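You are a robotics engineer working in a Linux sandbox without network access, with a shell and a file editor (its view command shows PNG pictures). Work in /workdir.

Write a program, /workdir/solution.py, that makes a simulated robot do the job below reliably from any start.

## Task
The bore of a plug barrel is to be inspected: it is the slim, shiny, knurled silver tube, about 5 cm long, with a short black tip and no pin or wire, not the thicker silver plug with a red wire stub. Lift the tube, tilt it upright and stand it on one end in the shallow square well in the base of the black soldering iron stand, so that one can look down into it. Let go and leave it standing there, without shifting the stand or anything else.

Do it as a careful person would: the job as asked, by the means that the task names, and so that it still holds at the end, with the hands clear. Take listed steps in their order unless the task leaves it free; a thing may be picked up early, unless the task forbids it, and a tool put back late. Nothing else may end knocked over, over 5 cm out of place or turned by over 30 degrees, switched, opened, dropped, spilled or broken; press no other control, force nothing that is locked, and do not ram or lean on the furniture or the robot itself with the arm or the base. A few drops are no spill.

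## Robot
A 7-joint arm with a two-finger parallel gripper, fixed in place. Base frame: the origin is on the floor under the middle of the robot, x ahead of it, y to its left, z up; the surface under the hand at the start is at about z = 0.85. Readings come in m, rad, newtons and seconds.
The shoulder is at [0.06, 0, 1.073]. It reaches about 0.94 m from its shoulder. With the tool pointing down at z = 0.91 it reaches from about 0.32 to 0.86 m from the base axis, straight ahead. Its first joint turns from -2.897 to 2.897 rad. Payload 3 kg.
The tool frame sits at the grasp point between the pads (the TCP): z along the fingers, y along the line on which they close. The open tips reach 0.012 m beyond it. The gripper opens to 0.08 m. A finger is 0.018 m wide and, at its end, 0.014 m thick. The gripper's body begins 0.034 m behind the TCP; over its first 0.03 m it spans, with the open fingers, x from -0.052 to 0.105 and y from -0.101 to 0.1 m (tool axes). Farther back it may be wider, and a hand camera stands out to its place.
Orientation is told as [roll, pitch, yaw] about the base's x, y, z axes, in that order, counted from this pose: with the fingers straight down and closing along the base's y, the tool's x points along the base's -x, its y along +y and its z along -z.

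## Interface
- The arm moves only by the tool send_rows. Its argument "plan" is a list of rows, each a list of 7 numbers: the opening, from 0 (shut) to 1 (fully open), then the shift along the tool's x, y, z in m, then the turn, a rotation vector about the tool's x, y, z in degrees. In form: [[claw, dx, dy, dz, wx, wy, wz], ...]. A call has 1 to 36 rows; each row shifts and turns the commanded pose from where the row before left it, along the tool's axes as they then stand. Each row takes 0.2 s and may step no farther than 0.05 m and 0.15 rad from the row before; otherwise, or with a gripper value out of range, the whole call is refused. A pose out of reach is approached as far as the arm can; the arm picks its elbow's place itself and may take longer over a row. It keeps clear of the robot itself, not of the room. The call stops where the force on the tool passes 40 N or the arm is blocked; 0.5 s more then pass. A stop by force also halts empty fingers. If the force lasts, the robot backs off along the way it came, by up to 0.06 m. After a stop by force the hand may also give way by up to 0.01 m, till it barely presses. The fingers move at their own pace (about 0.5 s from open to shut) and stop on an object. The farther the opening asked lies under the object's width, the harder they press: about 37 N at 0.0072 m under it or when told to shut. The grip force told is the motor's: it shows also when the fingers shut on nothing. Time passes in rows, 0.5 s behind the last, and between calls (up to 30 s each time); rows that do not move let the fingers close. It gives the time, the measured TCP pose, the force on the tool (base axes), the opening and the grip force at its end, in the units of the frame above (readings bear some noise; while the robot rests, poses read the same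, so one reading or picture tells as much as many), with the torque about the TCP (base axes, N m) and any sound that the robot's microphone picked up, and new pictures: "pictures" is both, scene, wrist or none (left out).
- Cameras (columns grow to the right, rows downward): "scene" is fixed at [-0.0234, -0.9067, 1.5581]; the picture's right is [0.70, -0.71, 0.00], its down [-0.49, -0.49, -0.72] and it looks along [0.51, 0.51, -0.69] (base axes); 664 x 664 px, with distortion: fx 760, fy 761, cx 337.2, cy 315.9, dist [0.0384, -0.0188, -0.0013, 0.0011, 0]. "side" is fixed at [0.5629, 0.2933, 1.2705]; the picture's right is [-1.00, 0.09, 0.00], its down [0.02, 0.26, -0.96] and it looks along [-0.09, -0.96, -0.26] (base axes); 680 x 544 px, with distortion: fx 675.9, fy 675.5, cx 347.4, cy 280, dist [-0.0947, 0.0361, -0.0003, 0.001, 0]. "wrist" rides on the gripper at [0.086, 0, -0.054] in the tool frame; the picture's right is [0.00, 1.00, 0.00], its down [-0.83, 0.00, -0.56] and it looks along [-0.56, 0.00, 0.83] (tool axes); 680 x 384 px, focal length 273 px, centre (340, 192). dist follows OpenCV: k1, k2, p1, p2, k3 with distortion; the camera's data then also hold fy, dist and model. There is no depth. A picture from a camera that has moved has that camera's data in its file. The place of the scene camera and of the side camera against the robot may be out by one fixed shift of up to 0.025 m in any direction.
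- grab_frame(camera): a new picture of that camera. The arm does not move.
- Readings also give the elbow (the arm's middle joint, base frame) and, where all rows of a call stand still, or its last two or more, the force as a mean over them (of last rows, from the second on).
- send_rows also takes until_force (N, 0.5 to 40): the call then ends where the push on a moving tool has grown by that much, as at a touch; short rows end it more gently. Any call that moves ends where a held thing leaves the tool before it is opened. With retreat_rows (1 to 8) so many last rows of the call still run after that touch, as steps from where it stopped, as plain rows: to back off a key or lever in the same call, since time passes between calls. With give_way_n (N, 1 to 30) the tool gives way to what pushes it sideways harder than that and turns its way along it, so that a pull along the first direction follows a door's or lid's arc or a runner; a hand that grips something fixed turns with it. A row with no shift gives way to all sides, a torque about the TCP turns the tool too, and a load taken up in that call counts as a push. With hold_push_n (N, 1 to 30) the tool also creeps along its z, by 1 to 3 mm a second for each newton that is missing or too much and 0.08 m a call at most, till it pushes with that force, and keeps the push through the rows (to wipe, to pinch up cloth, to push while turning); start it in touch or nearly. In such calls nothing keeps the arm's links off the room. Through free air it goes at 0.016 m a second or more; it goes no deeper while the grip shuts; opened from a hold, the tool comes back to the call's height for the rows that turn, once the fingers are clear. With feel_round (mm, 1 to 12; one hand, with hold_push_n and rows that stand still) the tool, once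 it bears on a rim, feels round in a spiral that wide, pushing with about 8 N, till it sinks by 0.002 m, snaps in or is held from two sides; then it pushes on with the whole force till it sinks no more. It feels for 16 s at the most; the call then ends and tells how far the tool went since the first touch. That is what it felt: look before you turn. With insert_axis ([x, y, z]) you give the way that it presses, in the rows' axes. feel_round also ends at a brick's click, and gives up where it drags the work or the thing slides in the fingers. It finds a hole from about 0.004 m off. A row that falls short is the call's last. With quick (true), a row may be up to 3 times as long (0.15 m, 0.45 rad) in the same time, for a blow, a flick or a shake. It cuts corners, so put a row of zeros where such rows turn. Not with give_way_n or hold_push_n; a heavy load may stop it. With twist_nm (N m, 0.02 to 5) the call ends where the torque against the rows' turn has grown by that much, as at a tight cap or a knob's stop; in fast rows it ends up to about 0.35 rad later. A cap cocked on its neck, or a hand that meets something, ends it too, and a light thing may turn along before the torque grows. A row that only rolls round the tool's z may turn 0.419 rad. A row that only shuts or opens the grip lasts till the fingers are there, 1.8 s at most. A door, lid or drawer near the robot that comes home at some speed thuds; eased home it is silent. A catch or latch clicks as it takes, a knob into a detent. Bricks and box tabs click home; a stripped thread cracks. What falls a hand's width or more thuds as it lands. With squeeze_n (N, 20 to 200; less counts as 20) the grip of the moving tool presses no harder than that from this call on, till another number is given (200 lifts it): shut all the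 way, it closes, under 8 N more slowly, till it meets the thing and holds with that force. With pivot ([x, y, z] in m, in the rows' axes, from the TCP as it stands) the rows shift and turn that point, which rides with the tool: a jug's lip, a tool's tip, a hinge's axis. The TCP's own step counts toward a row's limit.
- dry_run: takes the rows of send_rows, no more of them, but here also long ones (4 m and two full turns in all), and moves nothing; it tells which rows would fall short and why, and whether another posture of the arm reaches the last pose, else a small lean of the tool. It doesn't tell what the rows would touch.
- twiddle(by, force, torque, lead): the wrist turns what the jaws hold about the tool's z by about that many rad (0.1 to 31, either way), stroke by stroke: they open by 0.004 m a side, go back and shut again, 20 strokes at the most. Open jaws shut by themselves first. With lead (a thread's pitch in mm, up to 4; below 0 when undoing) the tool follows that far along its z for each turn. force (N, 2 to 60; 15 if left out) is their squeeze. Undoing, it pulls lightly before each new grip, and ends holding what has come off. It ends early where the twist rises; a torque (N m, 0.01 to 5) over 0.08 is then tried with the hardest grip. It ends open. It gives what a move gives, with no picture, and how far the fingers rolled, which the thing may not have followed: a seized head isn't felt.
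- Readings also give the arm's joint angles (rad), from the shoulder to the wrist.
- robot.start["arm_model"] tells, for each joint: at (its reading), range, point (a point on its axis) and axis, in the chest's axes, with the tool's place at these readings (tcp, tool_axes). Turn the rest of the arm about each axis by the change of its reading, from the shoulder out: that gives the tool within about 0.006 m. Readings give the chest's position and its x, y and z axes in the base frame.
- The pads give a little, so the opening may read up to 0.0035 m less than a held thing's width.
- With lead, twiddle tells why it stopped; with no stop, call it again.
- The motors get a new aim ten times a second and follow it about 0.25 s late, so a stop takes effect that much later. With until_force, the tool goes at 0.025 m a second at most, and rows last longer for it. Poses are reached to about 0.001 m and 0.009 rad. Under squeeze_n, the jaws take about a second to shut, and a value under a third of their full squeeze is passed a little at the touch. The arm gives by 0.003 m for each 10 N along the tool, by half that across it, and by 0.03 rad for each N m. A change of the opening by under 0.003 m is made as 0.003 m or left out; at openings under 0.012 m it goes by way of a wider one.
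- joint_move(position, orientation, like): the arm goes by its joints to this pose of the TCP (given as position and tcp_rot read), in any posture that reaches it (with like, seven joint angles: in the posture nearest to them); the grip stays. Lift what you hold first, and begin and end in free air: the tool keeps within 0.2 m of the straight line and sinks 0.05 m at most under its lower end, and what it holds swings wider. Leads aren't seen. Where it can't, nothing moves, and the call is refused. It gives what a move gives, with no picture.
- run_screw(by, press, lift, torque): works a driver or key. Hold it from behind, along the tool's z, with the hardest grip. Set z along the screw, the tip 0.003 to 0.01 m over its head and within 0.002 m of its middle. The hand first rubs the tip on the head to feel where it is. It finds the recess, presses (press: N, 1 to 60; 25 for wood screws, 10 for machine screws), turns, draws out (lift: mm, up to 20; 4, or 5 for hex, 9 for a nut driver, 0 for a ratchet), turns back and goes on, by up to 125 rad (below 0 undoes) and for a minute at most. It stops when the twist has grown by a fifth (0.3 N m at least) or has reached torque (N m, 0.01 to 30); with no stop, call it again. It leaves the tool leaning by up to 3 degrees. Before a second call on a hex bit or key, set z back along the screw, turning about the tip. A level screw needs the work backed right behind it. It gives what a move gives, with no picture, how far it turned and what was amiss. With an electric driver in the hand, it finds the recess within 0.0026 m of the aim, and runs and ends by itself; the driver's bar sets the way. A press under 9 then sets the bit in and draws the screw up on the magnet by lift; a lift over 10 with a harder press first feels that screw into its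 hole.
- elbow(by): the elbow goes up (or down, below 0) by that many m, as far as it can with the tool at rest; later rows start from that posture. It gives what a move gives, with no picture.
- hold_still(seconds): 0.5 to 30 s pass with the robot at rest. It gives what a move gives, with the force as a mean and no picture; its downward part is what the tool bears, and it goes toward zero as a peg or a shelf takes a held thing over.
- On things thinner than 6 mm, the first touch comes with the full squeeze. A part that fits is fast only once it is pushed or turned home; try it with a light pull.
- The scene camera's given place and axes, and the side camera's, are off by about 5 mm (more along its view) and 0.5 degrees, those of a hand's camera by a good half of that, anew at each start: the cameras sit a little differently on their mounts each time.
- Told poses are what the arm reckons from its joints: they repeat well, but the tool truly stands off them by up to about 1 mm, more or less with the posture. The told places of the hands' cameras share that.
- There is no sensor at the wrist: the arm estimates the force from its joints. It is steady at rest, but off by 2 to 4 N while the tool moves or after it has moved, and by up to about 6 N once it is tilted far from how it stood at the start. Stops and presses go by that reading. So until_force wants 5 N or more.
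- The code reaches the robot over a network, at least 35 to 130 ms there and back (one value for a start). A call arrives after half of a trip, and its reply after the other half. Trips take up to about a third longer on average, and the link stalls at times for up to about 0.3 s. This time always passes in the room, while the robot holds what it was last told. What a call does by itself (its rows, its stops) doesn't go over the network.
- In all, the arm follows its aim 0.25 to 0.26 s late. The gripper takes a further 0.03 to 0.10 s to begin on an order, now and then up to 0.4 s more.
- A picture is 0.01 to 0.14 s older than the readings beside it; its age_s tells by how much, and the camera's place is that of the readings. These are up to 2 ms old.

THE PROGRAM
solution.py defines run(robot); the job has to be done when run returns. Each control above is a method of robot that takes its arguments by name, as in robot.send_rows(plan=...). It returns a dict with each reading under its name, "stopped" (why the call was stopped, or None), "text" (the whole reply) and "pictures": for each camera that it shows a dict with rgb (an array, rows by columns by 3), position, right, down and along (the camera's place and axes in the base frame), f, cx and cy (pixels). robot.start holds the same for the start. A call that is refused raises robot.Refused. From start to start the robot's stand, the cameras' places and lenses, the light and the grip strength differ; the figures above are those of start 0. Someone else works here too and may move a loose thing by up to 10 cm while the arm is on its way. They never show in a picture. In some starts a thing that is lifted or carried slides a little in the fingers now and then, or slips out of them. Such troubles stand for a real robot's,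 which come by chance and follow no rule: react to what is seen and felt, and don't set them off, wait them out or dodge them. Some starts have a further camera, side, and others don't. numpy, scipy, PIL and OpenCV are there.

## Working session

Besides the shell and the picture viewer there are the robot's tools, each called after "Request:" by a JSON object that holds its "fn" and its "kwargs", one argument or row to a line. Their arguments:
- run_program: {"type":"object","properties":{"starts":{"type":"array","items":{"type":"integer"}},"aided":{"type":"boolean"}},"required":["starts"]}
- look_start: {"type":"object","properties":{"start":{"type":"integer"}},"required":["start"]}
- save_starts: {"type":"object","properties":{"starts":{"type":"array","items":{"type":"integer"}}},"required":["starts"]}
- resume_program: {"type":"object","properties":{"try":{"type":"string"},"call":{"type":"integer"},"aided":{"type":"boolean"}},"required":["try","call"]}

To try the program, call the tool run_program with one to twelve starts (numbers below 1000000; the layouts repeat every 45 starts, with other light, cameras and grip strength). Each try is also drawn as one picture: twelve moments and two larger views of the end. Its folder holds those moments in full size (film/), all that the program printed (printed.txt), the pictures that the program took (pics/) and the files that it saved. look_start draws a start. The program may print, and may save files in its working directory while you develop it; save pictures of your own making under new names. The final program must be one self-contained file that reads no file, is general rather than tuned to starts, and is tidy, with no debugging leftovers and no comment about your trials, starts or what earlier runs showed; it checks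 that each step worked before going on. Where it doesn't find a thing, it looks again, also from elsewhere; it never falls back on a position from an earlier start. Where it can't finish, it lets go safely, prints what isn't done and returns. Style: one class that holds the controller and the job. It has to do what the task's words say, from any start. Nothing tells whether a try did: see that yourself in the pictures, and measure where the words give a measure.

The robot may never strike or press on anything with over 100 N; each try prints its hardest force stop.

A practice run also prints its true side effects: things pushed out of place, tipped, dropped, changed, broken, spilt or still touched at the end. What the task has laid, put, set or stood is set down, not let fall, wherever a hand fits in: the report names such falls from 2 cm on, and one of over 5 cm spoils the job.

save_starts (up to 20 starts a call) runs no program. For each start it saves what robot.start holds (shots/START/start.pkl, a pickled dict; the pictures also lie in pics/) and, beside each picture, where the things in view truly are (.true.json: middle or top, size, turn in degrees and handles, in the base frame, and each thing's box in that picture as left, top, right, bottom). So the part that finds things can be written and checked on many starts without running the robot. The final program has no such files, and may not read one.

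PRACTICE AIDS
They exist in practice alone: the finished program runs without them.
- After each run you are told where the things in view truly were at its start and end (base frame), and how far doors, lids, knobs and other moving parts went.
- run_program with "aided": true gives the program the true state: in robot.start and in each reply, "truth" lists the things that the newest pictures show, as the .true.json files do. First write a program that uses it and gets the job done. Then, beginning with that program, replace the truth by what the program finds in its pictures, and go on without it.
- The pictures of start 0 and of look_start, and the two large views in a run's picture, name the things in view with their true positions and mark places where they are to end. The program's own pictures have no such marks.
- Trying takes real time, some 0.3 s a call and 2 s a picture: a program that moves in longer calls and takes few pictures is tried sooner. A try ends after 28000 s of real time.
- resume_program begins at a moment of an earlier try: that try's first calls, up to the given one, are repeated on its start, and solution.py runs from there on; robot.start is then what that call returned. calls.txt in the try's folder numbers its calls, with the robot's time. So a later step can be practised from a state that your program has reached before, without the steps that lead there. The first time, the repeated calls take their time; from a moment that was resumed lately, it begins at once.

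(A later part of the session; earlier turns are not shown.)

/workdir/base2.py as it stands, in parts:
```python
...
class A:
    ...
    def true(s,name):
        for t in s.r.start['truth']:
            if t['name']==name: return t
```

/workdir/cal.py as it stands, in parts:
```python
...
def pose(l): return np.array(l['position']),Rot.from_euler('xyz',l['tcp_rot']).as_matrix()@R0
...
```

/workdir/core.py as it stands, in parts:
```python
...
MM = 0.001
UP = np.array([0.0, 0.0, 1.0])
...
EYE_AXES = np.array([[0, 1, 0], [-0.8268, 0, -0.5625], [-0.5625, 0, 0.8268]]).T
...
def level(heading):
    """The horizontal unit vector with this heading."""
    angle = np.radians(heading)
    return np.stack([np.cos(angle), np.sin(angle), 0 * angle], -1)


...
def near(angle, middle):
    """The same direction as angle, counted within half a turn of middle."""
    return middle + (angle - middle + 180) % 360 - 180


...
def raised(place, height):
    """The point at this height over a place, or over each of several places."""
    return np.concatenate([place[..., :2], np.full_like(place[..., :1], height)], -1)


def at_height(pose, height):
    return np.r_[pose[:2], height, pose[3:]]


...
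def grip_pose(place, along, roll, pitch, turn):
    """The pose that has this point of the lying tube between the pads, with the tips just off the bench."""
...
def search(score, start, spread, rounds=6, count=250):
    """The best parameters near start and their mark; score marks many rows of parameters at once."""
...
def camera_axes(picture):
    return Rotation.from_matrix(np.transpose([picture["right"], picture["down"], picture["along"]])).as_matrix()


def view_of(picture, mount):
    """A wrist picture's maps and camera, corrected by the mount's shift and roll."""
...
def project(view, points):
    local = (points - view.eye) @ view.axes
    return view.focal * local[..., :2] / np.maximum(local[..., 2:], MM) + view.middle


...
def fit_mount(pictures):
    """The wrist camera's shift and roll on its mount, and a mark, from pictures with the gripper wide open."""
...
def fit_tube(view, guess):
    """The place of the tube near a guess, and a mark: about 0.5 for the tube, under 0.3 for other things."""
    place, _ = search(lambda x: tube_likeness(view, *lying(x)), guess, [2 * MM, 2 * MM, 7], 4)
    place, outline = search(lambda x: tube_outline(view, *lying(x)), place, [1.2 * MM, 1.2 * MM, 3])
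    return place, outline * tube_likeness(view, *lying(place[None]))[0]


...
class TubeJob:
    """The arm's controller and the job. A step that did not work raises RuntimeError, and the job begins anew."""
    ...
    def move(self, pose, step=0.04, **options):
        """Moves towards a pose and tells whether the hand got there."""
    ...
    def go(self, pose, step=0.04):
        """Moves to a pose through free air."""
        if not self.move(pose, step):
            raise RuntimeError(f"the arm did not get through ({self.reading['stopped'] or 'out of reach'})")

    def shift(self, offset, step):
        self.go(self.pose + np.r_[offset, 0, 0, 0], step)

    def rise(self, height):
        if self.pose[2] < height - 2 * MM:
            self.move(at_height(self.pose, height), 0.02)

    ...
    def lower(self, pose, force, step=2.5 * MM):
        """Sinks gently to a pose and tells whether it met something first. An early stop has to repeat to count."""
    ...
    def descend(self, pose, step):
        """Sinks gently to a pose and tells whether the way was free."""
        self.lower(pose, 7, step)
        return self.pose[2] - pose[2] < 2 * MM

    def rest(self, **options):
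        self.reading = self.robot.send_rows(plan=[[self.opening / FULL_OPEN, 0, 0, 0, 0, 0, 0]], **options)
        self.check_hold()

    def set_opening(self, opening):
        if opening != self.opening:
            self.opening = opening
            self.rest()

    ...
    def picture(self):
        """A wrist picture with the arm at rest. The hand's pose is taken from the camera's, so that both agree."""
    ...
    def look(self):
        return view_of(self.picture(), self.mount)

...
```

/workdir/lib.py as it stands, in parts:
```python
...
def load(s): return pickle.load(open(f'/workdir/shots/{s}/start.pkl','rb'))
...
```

View /workdir/v/s4_xlr.png

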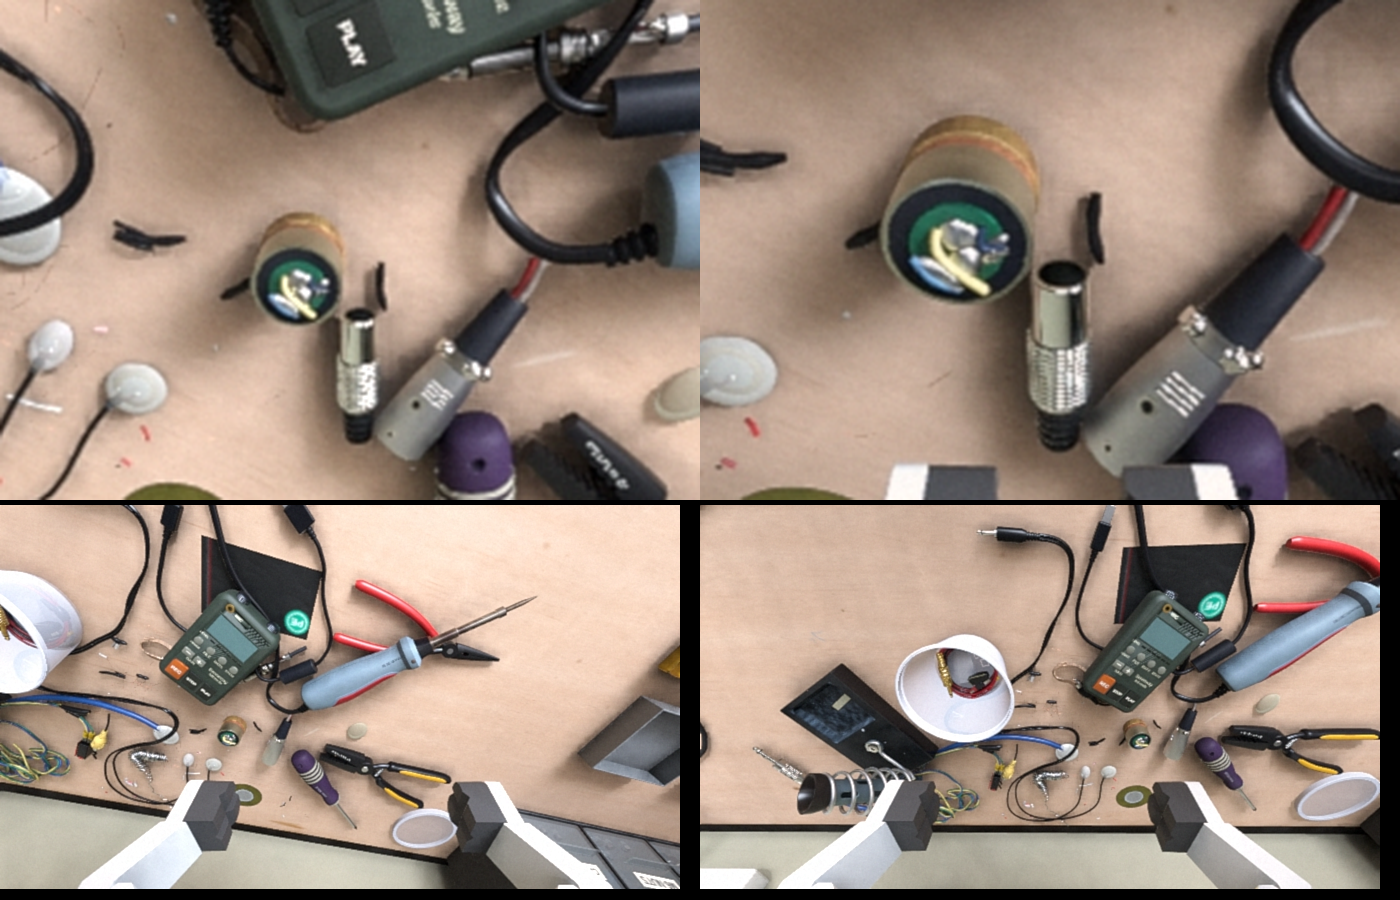

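```bash
cd /workdir && cat runs/020_start4/pics/079_wrist.json | head -c 900; echo; ls runs/020_start4/pics | grep -v png | head -20; sed -n 1,60p rp.py
```

```text
{"position": [0.5505, -0.2586, 1.0947], "right": [0.4641, 0.8858, 0.0006], "down": [0.7321, -0.384, 0.5626], "along": [0.4987, -0.2607, -0.8267], "f": 272.7, "cx": 340.0, "cy": 192.0, "age_s": 0.029}
000_scene.json
000_side.json
000_wrist.json
002_wrist.json
005_wrist.json
007_wrist.json
010_wrist.json
013_wrist.json
015_wrist.json
018_wrist.json
024_wrist.json
042_wrist.json
052_wrist.json
079_wrist.json
081_wrist.json
083_wrist.json
086_wrist.json
089_wrist.json
091_wrist.json
093_wrist.json
import json,glob,cv2,numpy as np,importlib,sys
import solution as S
def pic(f):
    j=json.load(open(f.replace('.png','.json')))
    j=dict(j); j['rgb']=cv2.imread(f)[...,::-1].copy()
    return j
def pics(run):
    return [pic(f) for f in sorted(glob.glob(f'runs/{run}/pics/*_wrist.png'))[1:]]
```

```bash
cd /workdir && cat > ortho.py <<'E'
import json,glob,cv2,numpy as np,sys
import core as S
def pic(f):
    j=dict(json.load(open(f.replace('.png','.json')))); j['rgb']=cv2.imread(f)[...,::-1].copy(); return j
def ortho(view,c,half=0.07,z=0.858,n=560):
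    u=np.linspace(-half,half,n)
    X,Y=np.meshgrid(u,u)
    P=np.stack([c[0]+Y,c[1]+X,0*X+z],-1)
    px=S.project(view,P).astype(np.float32)
    im=cv2.remap(view.rgb,px[...,0],px[...,1],cv2.INTER_CUBIC)
    for k in range(0,n,n//14): 
        im[k,::6]=(0,255,0); im[::6,k]=(0,255,0)
    return im
if __name__=='__main__':
    run=sys.argv[1]; c=eval(sys.argv[2]); names=sys.argv[3:]
    fs=sorted(glob.glob(f'runs/{run}/pics/*_wrist.png'))[1:5]
    m,_=S.fit_mount([pic(f) for f in fs])
    ims=[ortho(S.view_of(pic(f'runs/{run}/pics/{n}_wrist.png'),m),c) for n in names]
    cv2.imwrite('v/ortho.png',np.hstack(ims)[...,::-1])
E
python ortho.py 020_start4 "(0.70,-0.43)" 002 018 079
```

```text
(no output)
```

View /workdir/v/ortho.png

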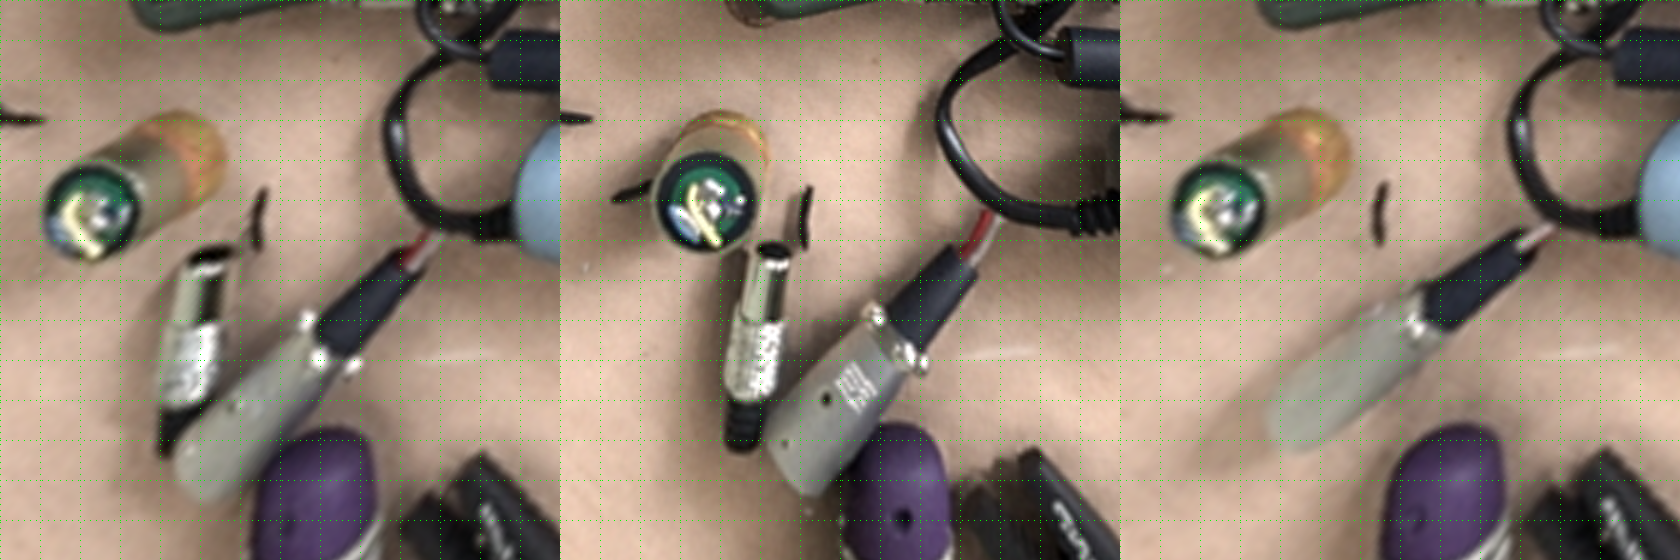

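```bash
cd /workdir && sed -n '15,26p' runs/020_start4/calls.txt; python - <<'E'
import json,glob
for f in sorted(glob.glob('shots/4/pics/*.true.json')):
    j=json.load(open(f))
    L=j if isinstance(j,list) else j.get('things',j)
    for t in L:
        if any(k in t['name'] for k in ('xlr','capsule','barrel','offcut')): print(f[-22:],t)
E
grep -l "out of place" runs/*/printed.txt 2>/dev/null | head
```

```text
15 27.6 s dry_run
16 28.5 s send_rows
17 29.7 s send_rows
18 33.3 s send_rows
19 34.1 s send_rows
20 35.0 s send_rows
21 39.7 s send_rows
22 40.7 s send_rows
23 42.1 s send_rows
24 46.4 s send_rows
25 47.2 s send_rows
26 52.6 s send_rows
cs/000_scene.true.json {'name': 'knurled plug barrel', 'centre': [0.715, -0.452, 0.857], 'size': [0.014, 0.014, 0.048], 'yaw': 86.0, 'tilt': 90, 'foot_top_z': [0.85, 0.864], 'box': [135, 477, 174, 491]}
ics/000_side.true.json {'name': 'knurled plug barrel', 'centre': [0.715, -0.452, 0.857], 'size': [0.014, 0.014, 0.048], 'yaw': 86.0, 'tilt': 90, 'foot_top_z': [0.85, 0.864], 'box': [168, 398, 191, 406]}
cs/000_wrist.true.json {'name': 'knurled plug barrel', 'centre': [0.715, -0.452, 0.857], 'size': [0.014, 0.014, 0.048], 'yaw': 86.0, 'tilt': 90, 'foot_top_z': [0.85, 0.864], 'box': [360, 325, 368, 338]}
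```

```bash
cd /workdir && cat > tail_probe.py <<'E'


def run(robot):
    J = TubeJob(robot)
    J.opening = 0.0175
    def show(tag):
        J.rest(pictures="wrist")
        r = J.reading
        out = [f"{t['name'][:9]} {t['centre']} y{t.get('yaw')} t{t.get('tilt')}" for t in r["truth"] if any(k in t["name"] for k in ("xlr", "capsule", "barrel", "offcut"))]
        print(tag, np.round(r["position"], 4).tolist(), r["gripper_width"], r["contact_force"], *out, sep=" | ")
    show("hover")
    print([t for t in J.reading["truth"] if any(k in t["name"] for k in ("xlr", "capsule", "offcut"))])
    target = np.r_[0.6984, -0.4473, 0.8655, 0, 0, J.pose[5]]
    for z in (0.885, 0.878, 0.874, 0.870, 0.8655):
        J.lower(at_height(target, z), 7)
        show(f"z{z}")
    J.set_opening(0.0)
    show("shut")
    for z in (0.869, 0.873, 0.88, 0.9):
        J.move(at_height(J.pose, z), 0.02)
        show(f"up{z}")
E
cat core.py tail_probe.py > solution.py
```

```text
(no output)
```

Request:
{"fn": "resume_program", "kwargs": {
  "try": "020_start4",
  "call": 20,
  "aided": true
}}

```text
start 4: the program ran to its end; ended at 55 s after 21 calls; force stops 0; side effects: jack barrel is still touched; picture: runs/021_start4/film.png
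truly, at the start (base frame, m): knurled plug barrel middle [0.715, -0.452, 0.857], turned 86.0 degrees; iron stand sponge well top [0.419, -0.667, 0.861], turned 167.0 degrees; new brass piezo disc middle [0.159, -0.555, 0.85], turned -135.0 degrees; brass tip cleaner middle [0.081, -0.661, 0.859], turned -135.0 degrees; tip cleaner tray middle [0.081, -0.661, 0.854], turned -135.0 degrees; spool of solder middle [0.05, -0.771, 0.864], turned -135.0 degrees; amplifier power key middle [0.164, -0.829, 0.895], slid to -0.0 (shut 0.0, open 0.001)
truly, at the end (base frame, m): knurled plug barrel middle [0.717, -0.45, 0.892], turned 163.0 degrees; iron stand sponge well top [0.419, -0.667, 0.861], turned 167.0 degrees; microphone capsule middle [0.67, -0.461, 0.863], turned -135.0 degrees; thick black insulation offcut middle [0.678, -0.447, 0.852], turned -163.0 degrees; xlr plug middle [0.704, -0.397, 0.858], turned 136.0 degrees; thick black insulation offcut middle [0.678, -0.483, 0.852], turned -135.0 degrees; thick black insulation offcut middle [0.657, -0.505, 0.852], turned -135.0 degrees; recorder play key middle [0.613, -0.436, 0.88], slid to -0.0 (shut 0.0, open 0.001); round contact microphone middle [0.709, -0.528, 0.854], turned -69.0 degrees; red insulation offcut middle [0.685, -0.531, 0.851], turned -135.0 degrees; cross-head screwdriver middle [0.827, -0.422, 0.861], turned -10.0 degrees; recorder stop key middle [0.598, -0.44, 0.879], slid to -0.0 (shut 0.0, open 0.001); red insulation offcut middle [0.729, -0.532, 0.851], turned -135.0 degrees; bare jack plug middle [0.626, -0.378, 0.855], turned -90.0 degrees; recorder erase key middle [0.606, -0.399, 0.88], slid to -0.0 (shut 0.0, open 0.001); oval contact microphone middle [0.687, -0.549, 0.854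], turned -49.0 degrees
truly, parts that move: amplifier power key slides from 0 (shut) to 1 (open) mm: -0 at the start, -0 to -0 on the way, -0 at the end; recorder erase key slides from 0 (shut) to 1 (open) mm: -0 at the start, -0 to -0 on the way, -0 at the end; recorder mark key slides from 0 (shut) to 1 (open) mm: -0 at the start, -0 to -0 on the way, -0 at the end; pliers arm turns from 0 (shut) to 30 (open) degrees: -0 at the start, -0 to -0 on the way, -0 at the end; recorder file key slides from 0 (shut) to 1 (open) mm: -0 at the start, -0 to -0 on the way, -0 at the end; recorder power key slides from 0 (shut) to 1 (open) mm: -0 at the start, -0 to -0 on the way, -0 at the end; recorder gain plus key slides from 0 (shut) to 1 (open) mm: -0 at the start, -0 to -0 on the way, -0 at the end; recorder record key slides from 0 (shut) to 1 (open) mm: -0 at the start, -0 to -0 on the way, -0 at the end
] | knurled p [0.715, -0.451, 0.857] y94.0 t90 | thick bla [0.685, -0.439, 0.852] y-135.0 t0 | microphon [0.67, -0.461, 0.863] y-135.0 t0 | xlr plug [0.713, -0.414, 0.858] y128.0 t23 | thick bla [0.678, -0.483, 0.852] y-135.0 t0 | thick bla [0.657, -0.505, 0.852] y-135.0 t0 | red insul [0.685, -0.531, 0.851] y-135.0 t0 | red insul [0.729, -0.532, 0.851] y-135.0 t0
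shut | [0.6987, -0.4462, 0.8647] | 0.0112 | [-0.8, 0.8, 1.1] | knurled p [0.717, -0.45, 0.857] y162.0 t91 | thick bla [0.678, -0.447, 0.852] y-163.0 t0 | microphon [0.67, -0.461, 0.863] y-135.0 t0 | thick bla [0.678, -0.483, 0.852] y-135.0 t0 | xlr plug [0.704, -0.397, 0.858] y136.0 t6 | thick bla [0.657, -0.505, 0.852] y-135.0 t0 | red insul [0.685, -0.531, 0.851] y-135.0 t0 | red insul [0.729, -0.532, 0.851] y-135.0 t0
up0.869 | [0.6986, -0.4461, 0.8677] | 0.0112 | [0.1, 0.5, -0.6] | knurled p [0.717, -0.45, 0.86] y162.0 t91 | thick bla [0.678, -0.447, 0.852] y-163.0 t0 | microphon [0.67, -0.461, 0.863] y-135.0 t0 | thick bla [0.678, -0.483, 0.852] y-135.0 t0 | xlr plug [0.704, -0.397, 0.858] y136.0 t6 | thick bla [0.657, -0.505, 0.852] y-135.0 t0 | red insul [0.685, -0.531, 0.851] y-135.0 t0 | red insul [0.729, -0.532, 0.851] y-135.0 t0
up0.873 | [0.6989, -0.4463, 0.8721] | 0.0112 | [-0.6, 1.4, -0.7] | knurled p [0.717, -0.45, 0.864] y162.0 t91 | thick bla [0.678, -0.447, 0.852] y-163.0 t0 | microphon [0.67, -0.461, 0.863] y-135.0 t0 | xlr plug [0.704, -0.397, 0.858] y136.0 t6 | thick bla [0.678, -0.483, 0.852] y-135.0 t0 | thick bla [0.657, -0.505, 0.852] y-135.0 t0 | red insul [0.685, -0.531, 0.851] y-135.0 t0 | red insul [0.729, -0.532, 0.851] y-135.0 t0
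up0.88 | [0.6986, -0.446, 0.8788] | 0.0112 | [-0.5, 0.5, -0.4] | knurled p [0.717, -0.45, 0.871] y163.0 t91 | thick bla [0.678, -0.447, 0.852] y-163.0 t0 | microphon [0.67, -0.461, 0.863] y-135.0 t0 | xlr plug [0.704, -0.397, 0.858] y136.0 t6 | thick bla [0.678, -0.483, 0.852] y-135.0 t0 | thick bla [0.657, -0.505, 0.852] y-135.0 t0 | red insul [0.685, -0.531, 0.851] y-135.0 t0 | red insul [0.729, -0.532, 0.851] y-135.0 t0
up0.9 | [0.6984, -0.4461, 0.899] | 0.0112 | [1.6, 2.0, -1.6] | knurled p [0.717, -0.45, 0.892] y163.0 t91 | microphon [0.67, -0.461, 0.863] y-135.0 t0 | thick bla [0.678, -0.447, 0.852] y-163.0 t0 | xlr plug [0.704, -0.397, 0.858] y136.0 t6 | thick bla [0.678, -0.483, 0.852] y-135.0 t0 | thick bla [0.657, -0.505, 0.852] y-135.0 t0 | red insul [0.685, -0.531, 0.851] y-135.0 t0 | red insul [0.729, -0.532, 0.851] y-135.0 t0
```

```bash
cd /workdir && python - <<'E'
for l in open('runs/021_start4/printed.txt'):
    if l.startswith('[{'):
        for t in eval(l): 
            t.pop('box'); print(t)
        continue
    p=l.strip().split(' | ')
    print(*p[:4],*[x for x in p[4:] if x.startswith(('knurl','xlr')) or '-0.43' in x or '-0.44' in x])
E
```

```text
hover [0.6985, -0.4485, 0.9157] 0.018 [0.9, 1.2, 1.2] knurled p [0.715, -0.452, 0.857] y86.0 t90 xlr plug [0.711, -0.416, 0.858] y135.0 t6 thick bla [0.685, -0.439, 0.852] y-135.0 t0Traceback (most recent call last):
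  File "<stdin>", line 4, in <module>
KeyError: 'box'
```

```bash
cd /workdir && python - <<'E'
for l in open('runs/021_start4/printed.txt'):
    if l.startswith('[{'):
        for t in eval(l)[:4]: print(t)
        continue
    p=l.strip().split(' | ')
    print(*p[:4],*[x for x in p[4:] if x.startswith(('knurl','xlr')) or '-0.43' in x or '-0.44' in x])
E
ls runs/021_start4/pics | grep png
```

```text
hover [0.6985, -0.4485, 0.9157] 0.018 [0.9, 1.2, 1.2] knurled p [0.715, -0.452, 0.857] y86.0 t90 xlr plug [0.711, -0.416, 0.858] y135.0 t6 thick bla [0.685, -0.439, 0.852] y-135.0 t0
{'name': 'microphone capsule', 'centre': [0.67, -0.461, 0.863], 'size': [0.026, 0.026, 0.027], 'yaw': -135.0, 'tilt': 0, 'foot_top_z': [0.85, 0.877]}
{'name': 'xlr plug', 'centre': [0.711, -0.416, 0.858], 'size': [0.076, 0.019, 0.019], 'yaw': 135.0, 'tilt': 6, 'foot_top_z': [0.844, 0.872]}
{'name': 'thick black insulation offcut', 'centre': [0.685, -0.439, 0.852], 'size': [0.013, 0.014, 0.003], 'yaw': -135.0, 'tilt': 0, 'foot_top_z': [0.85, 0.853]}
{'name': 'thick black insulation offcut', 'centre': [0.678, -0.483, 0.852], 'size': [0.009, 0.015, 0.004], 'yaw': -135.0, 'tilt': 0, 'foot_top_z': [0.85, 0.854]}
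z0.885 [0.6987, -0.4466, 0.8843] 0.018 [-0.1, 0.0, 1.5] knurled p [0.715, -0.452, 0.857] y86.0 t90 thick bla [0.685, -0.439, 0.852] y-135.0 t0 xlr plug [0.711, -0.416, 0.858] y135.0 t6
z0.878 [0.6986, -0.4466, 0.8771] 0.018 [-0.4, 1.3, 2.0] knurled p [0.715, -0.452, 0.857] y166.0 t90 thick bla [0.685, -0.439, 0.852] y-135.0 t0 xlr plug [0.711, -0.416, 0.858] y135.0 t6
z0.874 [0.6987, -0.446, 0.8733] 0.018 [-1.1, 1.3, -0.3] knurled p [0.715, -0.451, 0.857] y95.0 t90 thick bla [0.685, -0.439, 0.852] y-135.0 t0 xlr plug [0.713, -0.414, 0.858] y128.0 t21
z0.87 [0.6986, -0.4461, 0.869] 0.018 [-0.7, 0.9, 1.6] knurled p [0.715, -0.451, 0.857] y94.0 t90 thick bla [0.685, -0.439, 0.852] y-135.0 t0 xlr plug [0.713, -0.414, 0.858] y128.0 t23
z0.8655 [0.6987, -0.4463, 0.8647] 0.018 [-0.8, 0.6, 1.2] knurled p [0.715, -0.451, 0.857] y94.0 t90 thick bla [0.685, -0.439, 0.852] y-135.0 t0 xlr plug [0.713, -0.414, 0.858] y128.0 t23
shut [0.6987, -0.4462, 0.8647] 0.0112 [-0.8, 0.8, 1.1] knurled p [0.717, -0.45, 0.857] y162.0 t91 thick bla [0.678, -0.447, 0.852] y-163.0 t0 xlr plug [0.704, -0.397, 0.858] y136.0 t6
up0.869 [0.6986, -0.4461, 0.8677] 0.0112 [0.1, 0.5, -0.6] knurled p [0.717, -0.45, 0.86] y162.0 t91 thick bla [0.678, -0.447, 0.852] y-163.0 t0 xlr plug [0.704, -0.397, 0.858] y136.0 t6
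up0.873 [0.6989, -0.4463, 0.8721] 0.0112 [-0.6, 1.4, -0.7] knurled p [0.717, -0.45, 0.864] y162.0 t91 thick bla [0.678, -0.447, 0.852] y-163.0 t0 xlr plug [0.704, -0.397, 0.858] y136.0 t6
up0.88 [0.6986, -0.446, 0.8788] 0.0112 [-0.5, 0.5, -0.4] knurled p [0.717, -0.45, 0.871] y163.0 t91 thick bla [0.678, -0.447, 0.852] y-163.0 t0 xlr plug [0.704, -0.397, 0.858] y136.0 t6
up0.9 [0.6984, -0.4461, 0.899] 0.0112 [1.6, 2.0, -1.6] knurled p [0.717, -0.45, 0.892] y163.0 t91 thick bla [0.678, -0.447, 0.852] y-163.0 t0 xlr plug [0.704, -0.397, 0.858] y136.0 t6
027_wrist.png
030_wrist.png
032_wrist.png
034_wrist.png
037_wrist.png
039_wrist.png
041_wrist.png
044_wrist.png
046_wrist.png
048_wrist.png
050_wrist.png
```

```bash
cd /workdir && cat > tail_probe.py <<'E'


def run(robot):
    J = TubeJob(robot)
    J.opening = 0.0175
    p0 = J.pose.copy()
    f = open("log.txt", "w")
    def show(tag):
        r = J.reading
        print(tag, "cmd", np.round((J.pose[:3] - p0[:3]) * 1e3, 1), "meas", np.round((r["position"] - p0[:3]) * 1e3, 1), np.round(np.degrees(r["tcp_rot"]), 1), file=f, flush=True)
    for k in range(8):
        J.shift(np.r_[0, -0.4 * MM, 0], 0.01)
        show("y-")
    for k in range(8):
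        J.shift(np.r_[0, 0.4 * MM, 0], 0.01)
        show("y+")
    for dy in (0, 0, 0.5, 0.5, -0.5, -0.5, -1, 1):
        J.shift(np.r_[0, 0, 0.02], 0.02)
        show("up")
        J.lower(J.pose + np.r_[0, 0, -0.02, 0, 0, 0], 7)
        show("dn")
        J.lower(J.pose + np.r_[0, dy * MM, -0.02, 0, 0, 0], 7)
        show(f"dn{dy}")
        J.shift(np.r_[0, 0, 0.02], 0.02)
E
cat core.py tail_probe.py > solution.py
```

```text
(no output)
```

Request:
{"fn": "resume_program", "kwargs": {
  "try": "020_start4",
  "call": 20,
  "aided": true
}}

```text
start 4: the program ran to its end; ended at 101 s after 48 calls; force stops 0; side effects: none; picture: runs/022_start4/film.png
truly, at the start (base frame, m): knurled plug barrel middle [0.715, -0.452, 0.857], turned 86.0 degrees; iron stand sponge well top [0.419, -0.667, 0.861], turned 167.0 degrees; new brass piezo disc middle [0.159, -0.555, 0.85], turned -135.0 degrees; brass tip cleaner middle [0.081, -0.661, 0.859], turned -135.0 degrees; tip cleaner tray middle [0.081, -0.661, 0.854], turned -135.0 degrees; spool of solder middle [0.05, -0.771, 0.864], turned -135.0 degrees; amplifier power key middle [0.164, -0.829, 0.895], slid to -0.0 (shut 0.0, open 0.001)
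truly, at the end (base frame, m): knurled plug barrel middle [0.715, -0.452, 0.857], turned 86.0 degrees; iron stand sponge well top [0.419, -0.667, 0.861], turned 167.0 degrees; microphone capsule middle [0.67, -0.461, 0.863], turned -135.0 degrees; xlr plug middle [0.711, -0.416, 0.858], turned 135.0 degrees; thick black insulation offcut middle [0.685, -0.439, 0.852], turned -135.0 degrees; thick black insulation offcut middle [0.678, -0.483, 0.852], turned -135.0 degrees; recorder play key middle [0.613, -0.436, 0.88], slid to -0.0 (shut 0.0, open 0.001); thick black insulation offcut middle [0.657, -0.505, 0.852], turned -135.0 degrees; round contact microphone middle [0.709, -0.528, 0.854], turned -69.0 degrees; cross-head screwdriver middle [0.825, -0.42, 0.861], turned -2.0 degrees; recorder stop key middle [0.598, -0.44, 0.879], slid to -0.0 (shut 0.0, open 0.001); red insulation offcut middle [0.685, -0.531, 0.851], turned -135.0 degrees; recorder erase key middle [0.606, -0.399, 0.88], slid to -0.0 (shut 0.0, open 0.001); bare jack plug middle [0.626, -0.378, 0.855], turned -90.0 degrees; recorder mark key middle [0.595, -0.401, 0.879], slid to -0.0 (shut 0.0, open 0.001); oval contact microphone middle [0.687, -0.549, 0.854], turned -49.0 degrees
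truly, parts that move: amplifier power key slides from 0 (shut) to 1 (open) mm: -0 at the start, -0 to -0 on the way, -0 at the end; recorder play key slides from 0 (shut) to 1 (open) mm: -0 at the start, -0 to -0 on the way, -0 at the end; recorder stop key slides from 0 (shut) to 1 (open) mm: -0 at the start, -0 to -0 on the way, -0 at the end; recorder erase key slides from 0 (shut) to 1 (open) mm: -0 at the start, -0 to -0 on the way, -0 at the end; recorder mark key slides from 0 (shut) to 1 (open) mm: -0 at the start, -0 to -0 on the way, -0 at the end; recorder record key slides from 0 (shut) to 1 (open) mm: -0 at the start, -0 to -0 on the way, -0 at the end
```

```bash
cd /workdir && cat runs/022_start4/log.txt
```

```text
y- cmd [-0.  -0.4  0. ] meas [0.  0.1 0. ] [-0.2 -0.1 -9.9]
y- cmd [-0.  -0.8  0. ] meas [0.  0.1 0. ] [-0.2 -0.1 -9.9]
y- cmd [-0.  -1.2  0. ] meas [0.  0.1 0. ] [-0.2 -0.1 -9.9]
y- cmd [-0.  -1.6  0. ] meas [-0.4 -1.   0. ] [-0.2 -0.1 -9.9]
y- cmd [-0. -2.  0.] meas [-0.3 -0.9  0. ] [-0.2 -0.1 -9.9]
y- cmd [-0.  -2.4  0. ] meas [-0.5 -2.2  0.2] [-0.2 -0.1 -9.9]
y- cmd [-0.  -2.8  0. ] meas [-0.5 -2.1  0.1] [-0.2 -0.1 -9.9]
y- cmd [-0.  -3.2  0. ] meas [-0.1 -2.1 -0.9] [-0.2 -0.1 -9.9]
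y+ cmd [-0.  -2.8  0. ] meas [-0.1 -2.2 -0.6] [-0.2 -0.1 -9.9]
y+ cmd [-0.  -2.4  0. ] meas [-0.1 -2.1 -0.7] [-0.2 -0.1 -9.9]
y+ cmd [-0. -2.  0.] meas [ 0.4 -1.4 -0.6] [-0.2 -0.1 -9.9]
y+ cmd [-0.  -1.6  0. ] meas [ 0.4 -1.5 -0.6] [-0.2 -0.1 -9.9]
y+ cmd [-0.  -1.2  0. ] meas [-0.2 -0.2 -0.6] [-0.2 -0.1 -9.9]
y+ cmd [-0.  -0.8  0. ] meas [-0.2 -0.1 -0.7] [-0.2 -0.1 -9.9]
y+ cmd [-0.  -0.4  0. ] meas [-0.2 -0.1 -0.7] [-0.2 -0.1 -9.9]
y+ cmd [-0. -0.  0.] meas [-0.1  0.9 -0.6] [-0.2 -0.1 -9.9]
up cmd [-0. -0. 20.] meas [-0.3  0.9 19.7] [-0.2 -0.1 -9.9]
dn cmd [-0. -0.  0.] meas [-0.3  0.7 -0.5] [-0.2 -0.1 -9.9]
dn0 cmd [ -0.  -0. -20.] meas [ -0.5   1.2 -20.3] [-0.2 -0.1 -9.9]
up cmd [-0. -0. 20.] meas [-0.3  1.  20.3] [-0.2 -0.2 -9.9]
dn cmd [-0. -0.  0.] meas [-0.1  0.9 -0.4] [-0.2 -0.1 -9.9]
dn0 cmd [ -0.  -0. -20.] meas [ -0.2   0.7 -20. ] [-0.2 -0.1 -9.9]
up cmd [-0. -0. 20.] meas [ 0.1  0.6 20.5] [-0.2 -0.1 -9.9]
dn cmd [-0. -0.  0.] meas [-0.3  0.6  0.3] [-0.2 -0.1 -9.9]
dn0.5 cmd [ -0.    0.5 -20. ] meas [ -0.3   1.6 -19.6] [-0.2 -0.1 -9.9]
up cmd [-0.   0.5 20. ] meas [ 0.6  2.5 20.9] [-0.2 -0.1 -9.9]
dn cmd [-0.   0.5  0. ] meas [0.3 1.8 1.1] [-0.2 -0.1 -9.9]
dn0.5 cmd [ -0.   1. -20.] meas [  0.6   2.4 -19.2] [-0.2 -0.1 -9.9]
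up cmd [-0.  1. 20.] meas [-0.2  2.4 21.2] [-0.2 -0.1 -9.9]
dn cmd [-0.  1.  0.] meas [0.2 2.1 1.2] [-0.2 -0.1 -9.9]
dn-0.5 cmd [ -0.    0.5 -20. ] meas [  0.4   2.8 -18.2] [-0.2 -0.1 -9.9]
up cmd [-0.   0.5 20. ] meas [ 0.1  2.4 21.5] [-0.2 -0.1 -9.9]
dn cmd [-0.   0.5  0. ] meas [-0.4  2.6  1.2] [-0.2 -0.1 -9.9]
dn-0.5 cmd [ -0.  -0. -20.] meas [ -0.1   2.7 -18.4] [-0.2 -0.1 -9.9]
up cmd [-0. -0. 20.] meas [-0.2  3.1 21. ] [-0.2 -0.1 -9.9]
dn cmd [-0. -0.  0.] meas [-0.4  2.4  2.2] [-0.2 -0.1 -9.9]
dn-1 cmd [ -0.  -1. -20.] meas [ -0.1   1.1 -17.6] [-0.2 -0.1 -9.9]
up cmd [-0. -1. 20.] meas [-0.4  1.6 22. ] [-0.2 -0.1 -9.9]
dn cmd [-0. -1.  0.] meas [0.  1.6 1.9] [-0.2 -0.1 -9.9]
dn1 cmd [ -0.  -0. -20.] meas [  0.3   2.3 -17.5] [-0.2 -0.1 -9.9]
```

```bash
cd /workdir && cat > lat.py <<'E'
import re,glob,json,sys,numpy as np
def truth(s):
    for f in sorted(glob.glob(f'shots/{s%45}/pics/*.true.json')):
        for t in json.load(open(f)):
            if t['name']=='knurled plug barrel': return np.array(t['centre']),t['yaw']
for d in sorted(sum([glob.glob(f'runs/{p}_start*') for p in sys.argv[1:]],[])):
    s=int(d.split('start')[1]); L=open(d+'/log.txt').read().splitlines()
    c,y=truth(s); h=np.radians(-9.9+(y-86))
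    A=np.array([[np.cos(h),np.sin(h),0],[-np.sin(h),np.cos(h),0],[0,0,1]])
    out=[]
    for l in L:
        if ('take<pick_from_above' in l or 'look<take' in l) and 'rise' not in l:
            p=np.array(eval(re.search(r'p=(\[.*?\])',l).group(1)))
            out.append(str(np.round(A@(p-c)*1e3,1).tolist())+re.search(r'w=(\S+)',l).group(1)[3:])
        if 'rise<take' in l: break
    print(s,*out)
E
python lat.py 019 020
```

```text
Traceback (most recent call last):
  File "/workdir/lat.py", line 8, in <module>
    c,y=truth(s); h=np.radians(-9.9+(y-86))
        ~~~~~^^^
  File "/workdir/lat.py", line 5, in truth
    if t['name']=='knurled plug barrel': return np.array(t['centre']),t['yaw']
       ~^^^^^^^^
TypeError: string indices must be integers, not 'str'
```

```bash
cd /workdir && sed -i "s/for t in json.load(open(f)):/for t in json.load(open(f))['things']:/" lat.py && python lat.py 019 020
```

```text
200 [-17.1, 1.0, 58.1]178 [-17.1, 1.0, 58.1]178 [-17.8, 0.9, 8.4]178 [-17.7, 1.2, 8.4]11
201 [-19.0, -0.1, 57.8]179 [-17.9, 0.0, 57.9]179 [-18.4, -0.2, 8.3]179 [-18.4, 0.0, 8.3]109
202 [-19.2, -0.2, 58.6]173 [-18.6, 0.7, 58.7]173 [-18.2, 0.4, 9.0]173 [-18.3, 0.3, 9.0]128
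203 [-18.1, -0.0, 58.5]179 [-18.1, -0.0, 58.5]179 [-18.6, 0.1, 8.4]179 [-18.4, 0.2, 8.4]108
204 [-17.5, -1.2, 58.2]182 [-18.2, -0.4, 58.2]182 [-17.8, -0.8, 8.9]182 [-17.8, -0.7, 8.8]129
205 [-20.2, 0.4, 58.1]178 [-20.1, 0.6, 58.1]178 [-20.2, 0.2, 8.3]178 [-20.1, 0.4, 8.3]108
206 [-19.7, -0.3, 58.3]178 [-18.3, 0.1, 57.9]178 [-18.5, -0.1, 8.4]178 [-18.3, -0.2, 8.5]108
207 [-18.8, -0.5, 58.1]173 [-18.1, 0.3, 57.6]173 [-18.0, 0.2, 8.7]173 [-17.8, 0.3, 8.8]109
208 [-18.5, 0.9, 58.1]18 [-17.7, 0.8, 57.7]18 [-17.8, 0.6, 9.4]18 [-17.4, 0.7, 9.4]125
209 [-17.5, -0.6, 58.6]177 [-18.2, -0.2, 58.6]177 [-18.5, -0.1, 8.9]177 [-18.5, -0.1, 9.0]108
210 [-17.4, -2.2, 58.0]178 [-16.7, -0.1, 58.5]178 [-16.5, -0.4, 10.2]178 [-16.1, -0.6, 10.2]126
211 [-19.4, -1.2, 58.3]179 [-17.5, -0.2, 58.0]179 [-18.0, -0.8, 8.7]179 [-18.1, -0.8, 8.8]109
1 [-20.2, 0.3, 58.3]18 [-20.6, -0.1, 58.7]18 [-20.4, 0.2, 8.0]18 [-20.4, 0.2, 7.9]109
2 [-19.3, -0.2, 58.0]171 [-19.1, -1.9, 58.0]171 [-18.4, -1.1, 8.6]171 [-18.4, -1.1, 8.6]11
3 [-18.9, -1.2, 57.8]178 [-17.9, -0.3, 57.5]178 [-18.3, -0.6, 8.6]179 [-18.3, -0.9, 8.6]11
4 [-16.5, 0.5, 58.6]18 [-16.5, 0.5, 58.6]18 [-17.2, 1.8, 9.6]18 [-17.0, 1.7, 9.6]126
5 [-19.9, 0.3, 57.4]177 [-18.9, -0.5, 57.4]177 [-18.4, -0.8, 8.8]177 [-18.8, 0.0, 8.8]126
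```

```bash
cd /workdir && python - <<'E'
import glob,re,json,numpy as np, core as S
from scipy.spatial.transform import Rotation as R
for d in sorted(glob.glob('runs/019_start20[0-7]')):
    L=[l for l in open(d+'/log.txt') if 'rest<picture' in l]
    P=sorted(glob.glob(d+'/pics/*_wrist.json'))[1:]
    out=[]
    for l,f in list(zip(L,P))[5:10]:
        p=np.array(eval(re.search(r'p=(\[.*?\])',l).group(1))); r=np.array(eval(re.search(r'r=(\[.*?\])',l).group(1)))
        j=json.load(open(f)); ax=S.camera_axes(j)@S.EYE_AXES.T
        ang=R.from_matrix(ax@S.TOOL_DOWN).as_euler('xyz',degrees=True)
        out.append(str(np.round((j['position']-ax@S.EYE-p)*1e3,1).tolist())+str(np.round(S.near(ang-r,0),1).tolist()))
    print(d[-3:],*out[1:4])
E
```

```text
200 [0.4, 0.1, 0.1][-0.0, 0.1, 0.0] [0.6, 0.1, -0.0][0.0, 0.1, 0.0] [1.1, 0.4, 0.4][-0.0, 0.0, -0.1]
201 [0.8, -0.8, 0.5][0.1, -0.0, -0.1] [0.6, -0.9, 0.5][0.1, -0.0, -0.1] [0.7, -0.3, 0.2][0.1, 0.1, -0.0]
202 [0.3, -0.1, -0.0][0.1, 0.1, -0.1] [0.4, -0.0, -0.1][0.1, 0.1, -0.1] [0.4, -0.1, 0.1][-0.0, 0.0, -0.0]
203 [-0.5, -0.0, 0.1][-0.0, -0.1, -0.0] [-0.6, 0.2, 0.1][-0.0, -0.2, -0.0] [-0.2, -0.0, -0.5][0.2, 0.2, -0.0]
204 [0.0, 0.7, -0.3][-0.1, 0.1, 0.0] [-0.2, 0.6, -0.4][-0.1, 0.0, 0.1] [-0.1, 0.4, 0.1][-0.0, -0.1, 0.0]
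205 [0.4, -0.6, -0.1][-0.1, -0.0, -0.1] [0.4, -0.8, -0.5][-0.0, -0.0, -0.0] [0.3, -0.3, -0.0][0.0, 0.0, -0.1]
206 [-0.3, 0.5, -0.0][0.0, -0.0, 0.0] [-0.1, 0.5, -0.1][0.0, -0.0, 0.0] [-0.3, 0.5, -0.2][0.0, 0.2, 0.0]
207 [0.5, -0.9, 0.1][-0.0, -0.0, 0.1] [0.2, -0.7, 0.1][0.1, -0.0, 0.1] [0.5, -0.7, 0.4][-0.1, 0.1, 0.1]
```

```bash
cd /workdir && cat > lat2.py <<'E'
import glob,re,json,sys,numpy as np, core as S
from ortho import pic
def truth(s):
    for f in sorted(glob.glob(f'shots/{s%45}/pics/*.true.json')):
        for t in json.load(open(f))['things']:
            if t['name']=='knurled plug barrel': return np.array(t['centre']),t['yaw']
R=[]
for d in sorted(sum([glob.glob(f'runs/{p}_start*') for p in sys.argv[1:]],[])):
    s=int(d.split('start')[1]); A_=open(d+'/log.txt').read().splitlines()
    L=[l for l in A_ if 'rest<picture' in l]
    P=sorted(glob.glob(d+'/pics/*_wrist.png'))[1:]
    k=[i for i,l in enumerate(L) if 'look<take' in l][0]
    m,_=S.fit_mount([pic(f) for f in P[:4]])
    c,y=truth(s); h=np.radians(-9.9+(y-86))
    A=np.array([[np.cos(h),np.sin(h),0],[-np.sin(h),np.cos(h),0],[0,0,1]])
    j=pic(P[k]); place,mark=S.fit_tube(S.view_of(j,m),np.r_[c[:2],np.degrees(h)])
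    g=lambda l:np.array(eval(re.search(r'p=(\[.*?\])',l).group(1)))
    bias=j['position']-S.camera_axes(j)@S.EYE_AXES.T@S.EYE-g(L[k])
    fin=g([l for l in A_ if 'lower<descend<take<pick_from' in l][-1 if len(A_)<60 else 0])+bias
    want=S.grip_pose(place,S.SLEEVE,0,0,0)[:3]
    row=np.r_[(A@(want-c)*1e3)[:2],S.near(place[2]-np.degrees(h),0),A@(fin-want)*1e3,A@(fin-c)*1e3]
    R.append(row); print(s,'want',row[:3].round(1),'track',row[3:6].round(1),'final',row[6:].round(1))
R=np.array(R); print(R.mean(0).round(2),R.std(0).round(2))
E
python lat2.py 019 020
```

```text
200 want [-17.    1.6  -0.2] track [-0.3 -0.4  0.4] final [-17.3   1.2   8.4]
201 want [-17.6  -0.4  -0.7] track [-0.1 -0.5  0.8] final [-17.7  -0.9   8.8]
202 want [-18.5   0.1  -0.5] track [0.6 0.3 0.9] final [-17.9   0.4   8.9]
203 want [-18.6  -0.1  -0.4] track [-0.5  0.3  0.5] final [-19.2   0.2   8.5]
204 want [-18.6  -0.   -0.4] track [ 0.4 -0.2  0.5] final [-18.2  -0.2   8.5]
205 want [-19.3  -0.2  -0.7] track [-0.4 -0.3 -0.2] final [-19.7  -0.5   7.8]
206 want [-19.    0.4   0. ] track [0.4 0.  0.3] final [-18.6   0.4   8.3]
207 want [-17.8  -0.6   0.1] track [0.1 0.1 0.8] final [-17.7  -0.5   8.8]
208 want [-18.6   1.3   0.1] track [ 0.1 -0.5  1.4] final [-18.5   0.8   9.4]
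209 want [-17.5  -0.4  -0. ] track [-0.7 -0.   0.8] final [-18.2  -0.4   8.8]
210 want [-16.4  -1.   -1.1] track [0.5 0.5 2.1] final [-15.9  -0.4  10.1]
211 want [-18.8  -0.1  -0.2] track [ 0.6 -0.2  0.5] final [-18.2  -0.3   8.5]
1 want [-20.1  -0.2  -0.3] track [-0.1 -0.   0. ] final [-20.2  -0.2   8. ]
2 want [-19.1  -0.   -0.4] track [ 0.4 -0.5  0.6] final [-18.7  -0.5   8.6]
3 want [-18.2   0.2  -0.6] track [ 0.3 -0.2  0.8] final [-17.9  -0.    8.8]
4 want [-16.9   1.4  -0.2] track [-0.2  0.9  1.5] final [-17.    2.3   9.5]
5 want [-18.1  -0.8   0. ] track [ 0.7 -0.7  1.1] final [-17.4  -1.5   9.1]
[-18.23   0.07  -0.32   0.09  -0.09   0.75 -18.14  -0.02   8.75] [0.93 0.71 0.31 0.41 0.41 0.53 0.98 0.84 0.53]
```

```bash
cd /workdir && python - <<'E' > mount3.txt
import glob, core as S
from ortho import pic
P=sorted(glob.glob('runs/020_start3/pics/*_wrist.png'))[1:5]
print(S.fit_mount([pic(f) for f in P])[0].tolist())
E
cat > tail_probe.py <<E


def run(robot):
    J = TubeJob(robot)
    J.mount = np.array($(cat mount3.txt))
    J.opening = 0.0175
    J.set_opening(0.022)
    J.set_opening(0.016)
    f = open("log.txt", "w")
    place, _ = fit_tube(J.look(), np.r_[0.644, -0.522, -9.9])
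    A = np.array([level(place[2]), level(place[2] + 90), UP])
    c = raised(place, 0.857)
    last = {}
    def show(tag):
        J.picture()
        r = J.reading
        out = []
        for t in r["truth"]:
            if any(k in t["name"] for k in ("xlr", "capsule", "barrel", "black insul")) and np.linalg.norm(t["centre"] - c) < 0.055:
                s = f"{t['name'][:5]} {np.round(A @ (t['centre'] - c) * 1e3).astype(int).tolist()[:2]} y{t.get('yaw')} t{t.get('tilt')}"
                if s not in last: out.append(s)
                last[s] = 1
        print(tag, np.round(A @ (J.pose[:3] - c) * 1e3, 1).tolist(), r["gripper_width"], r["contact_force"][2], *out, sep=" | ", file=f, flush=True)
    show("hover")
    for a, l, h in ((-19, 0, 9), (-20, 0, 9), (-21, 0, 9), (-22, 0, 9), (-23, 0, 9), (-19, -1, 9), (-19, 1, 9), (-19, 2, 9), (-18, 2, 9), (-17, 2, 9), (-16, 2, 9), (-15, 2, 9)):
        pose = np.r_[c + np.array([a, l, h]) * MM @ A, 0, 0, place[2]]
        J.go(at_height(pose, 0.9))
        J.picture()
        ok = J.descend(pose, 2.5 * MM)
        show(f"{a},{l},{h} {ok}")
        J.rise(0.9)
    show("end")
E
cat core.py tail_probe.py > solution.py; sed -n '17,21p' runs/020_start3/calls.txt;  sed -n '17,21p' runs/020_start3/log.txt | cut -c1-80
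```

```text
17 29.2 s send_rows
18 32.7 s send_rows
19 33.5 s send_rows
20 34.3 s send_rows
21 38.9 s send_rows
17 t=29.2 rest<set_opening<pick_from_above p=[0.6253, -0.5199, 0.9897] r=[0.3, 0
18 t=32.7 lower<descend<pick_from_above p=[0.6255, -0.5197, 0.9147] r=[0.3, 0.2,
19 t=33.5 rest<picture<look<take p=[0.6252, -0.5199, 0.9148] r=[0.3, 0.2, -10.2]
20 t=34.3 go<take<pick_from_above p=[0.6263, -0.5192, 0.9145] r=[-0.1, -0.1, -10
21 t=38.9 lower<descend<take<pick_from_above p=[0.6259, -0.5194, 0.8656] r=[-0.1
```

Request:
{"fn": "resume_program", "kwargs": {
  "try": "020_start3",
  "call": 19,
  "aided": true
}}

```text
start 3: the program ran to its end; ended at 118 s after 69 calls; force stops 0; side effects: xlr plug was pushed out of place; picture: runs/023_start3/film.png
truly, at the start (base frame, m): knurled plug barrel middle [0.644, -0.522, 0.857], turned 86.0 degrees; iron stand sponge well top [0.348, -0.738, 0.861], turned 167.0 degrees; small jack plug middle [0.371, -0.489, 0.855], turned -142.0 degrees; mini usb plug middle [0.419, -0.437, 0.854], turned -61.0 degrees; usb plug middle [0.459, -0.36, 0.854], turned 7.0 degrees; recorder power key middle [0.501, -0.477, 0.879], slid to -0.0 (shut 0.0, open 0.001); new brass piezo disc middle [0.088, -0.626, 0.85], turned -135.0 degrees; clear plastic tub middle [0.419, -0.602, 0.879], turned -135.0 degrees; recorder gain minus key middle [0.505, -0.493, 0.879], slid to -0.0 (shut 0.0, open 0.001); recorder file key middle [0.512, -0.475, 0.879], slid to -0.0 (shut 0.0, open 0.001); small clear bag middle [0.495, -0.419, 0.85], its own corners [[0.506, -0.363, 0.85], [0.44, -0.433, 0.85], [0.485, -0.476, 0.85], [0.551, -0.406, 0.85]], 100% lying open
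truly, at the end (base frame, m): knurled plug barrel middle [0.645, -0.522, 0.857], turned 94.0 degrees; iron stand sponge well top [0.348, -0.738, 0.861], turned 167.0 degrees; microphone capsule middle [0.599, -0.531, 0.863], turned -135.0 degrees; thick black insulation offcut middle [0.614, -0.509, 0.852], turned -134.0 degrees; xlr plug middle [0.643, -0.485, 0.858], turned 127.0 degrees; thick black insulation offcut middle [0.607, -0.554, 0.852], turned -135.0 degrees; thick black insulation offcut middle [0.586, -0.575, 0.852], turned -135.0 degrees; recorder play key middle [0.542, -0.507, 0.88], slid to -0.0 (shut 0.0, open 0.001); round contact microphone middle [0.638, -0.598, 0.854], turned -69.0 degrees; cross-head screwdriver middle [0.754, -0.491, 0.861], turned -3.0 degrees; red insulation offcut middle [0.614, -0.602, 0.851], turned -135.0 degrees; red insulation offcut middle [0.658, -0.603, 0.851], turned -135.0 degrees; recorder stop key middle [0.527, -0.51, 0.879], slid to -0.0 (shut 0.0, open 0.001); bare jack plug middle [0.555, -0.449, 0.855], turned -90.0 degrees; recorder erase key middle [0.536, -0.469, 0.88], slid to -0.0 (shut 0.0, open 0.001); oval contact microphone middle [0.616, -0.62, 0.854], turned -49.0 degrees
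truly, parts that move: recorder power key slides from 0 (shut) to 1 (open) mm: -0 at the start, -0 to -0 on the way, -0 at the end; recorder gain minus key slides from 0 (shut) to 1 (open) mm: -0 at the start, -0 to -0 on the way, -0 at the end; recorder file key slides from 0 (shut) to 1 (open) mm: -0 at the start, -0 to -0 on the way, -0 at the end; pliers arm turns from 0 (shut) to 30 (open) degrees: -0 at the start, -0 to -0 on the way, -0 at the end; top right small parts cabinet drawer slides from 0 (shut) to 125 (open) mm: 0 at the start, 0 to 0 on the way, 0 at the end; middle right small parts cabinet drawer slides from 0 (shut) to 125 (open) mm: 0 at the start, 0 to 0 on the way, 0 at the end; top middle small parts cabinet drawer slides from 0 (shut) to 125 (open) mm: 0 at the start, 0 to 0 on the way, 0 at the end; wire stripper lever turns from 0 (shut) to 11 (open) degrees: -0 at the start, -0 to -0 on the way, -0 at the end
```

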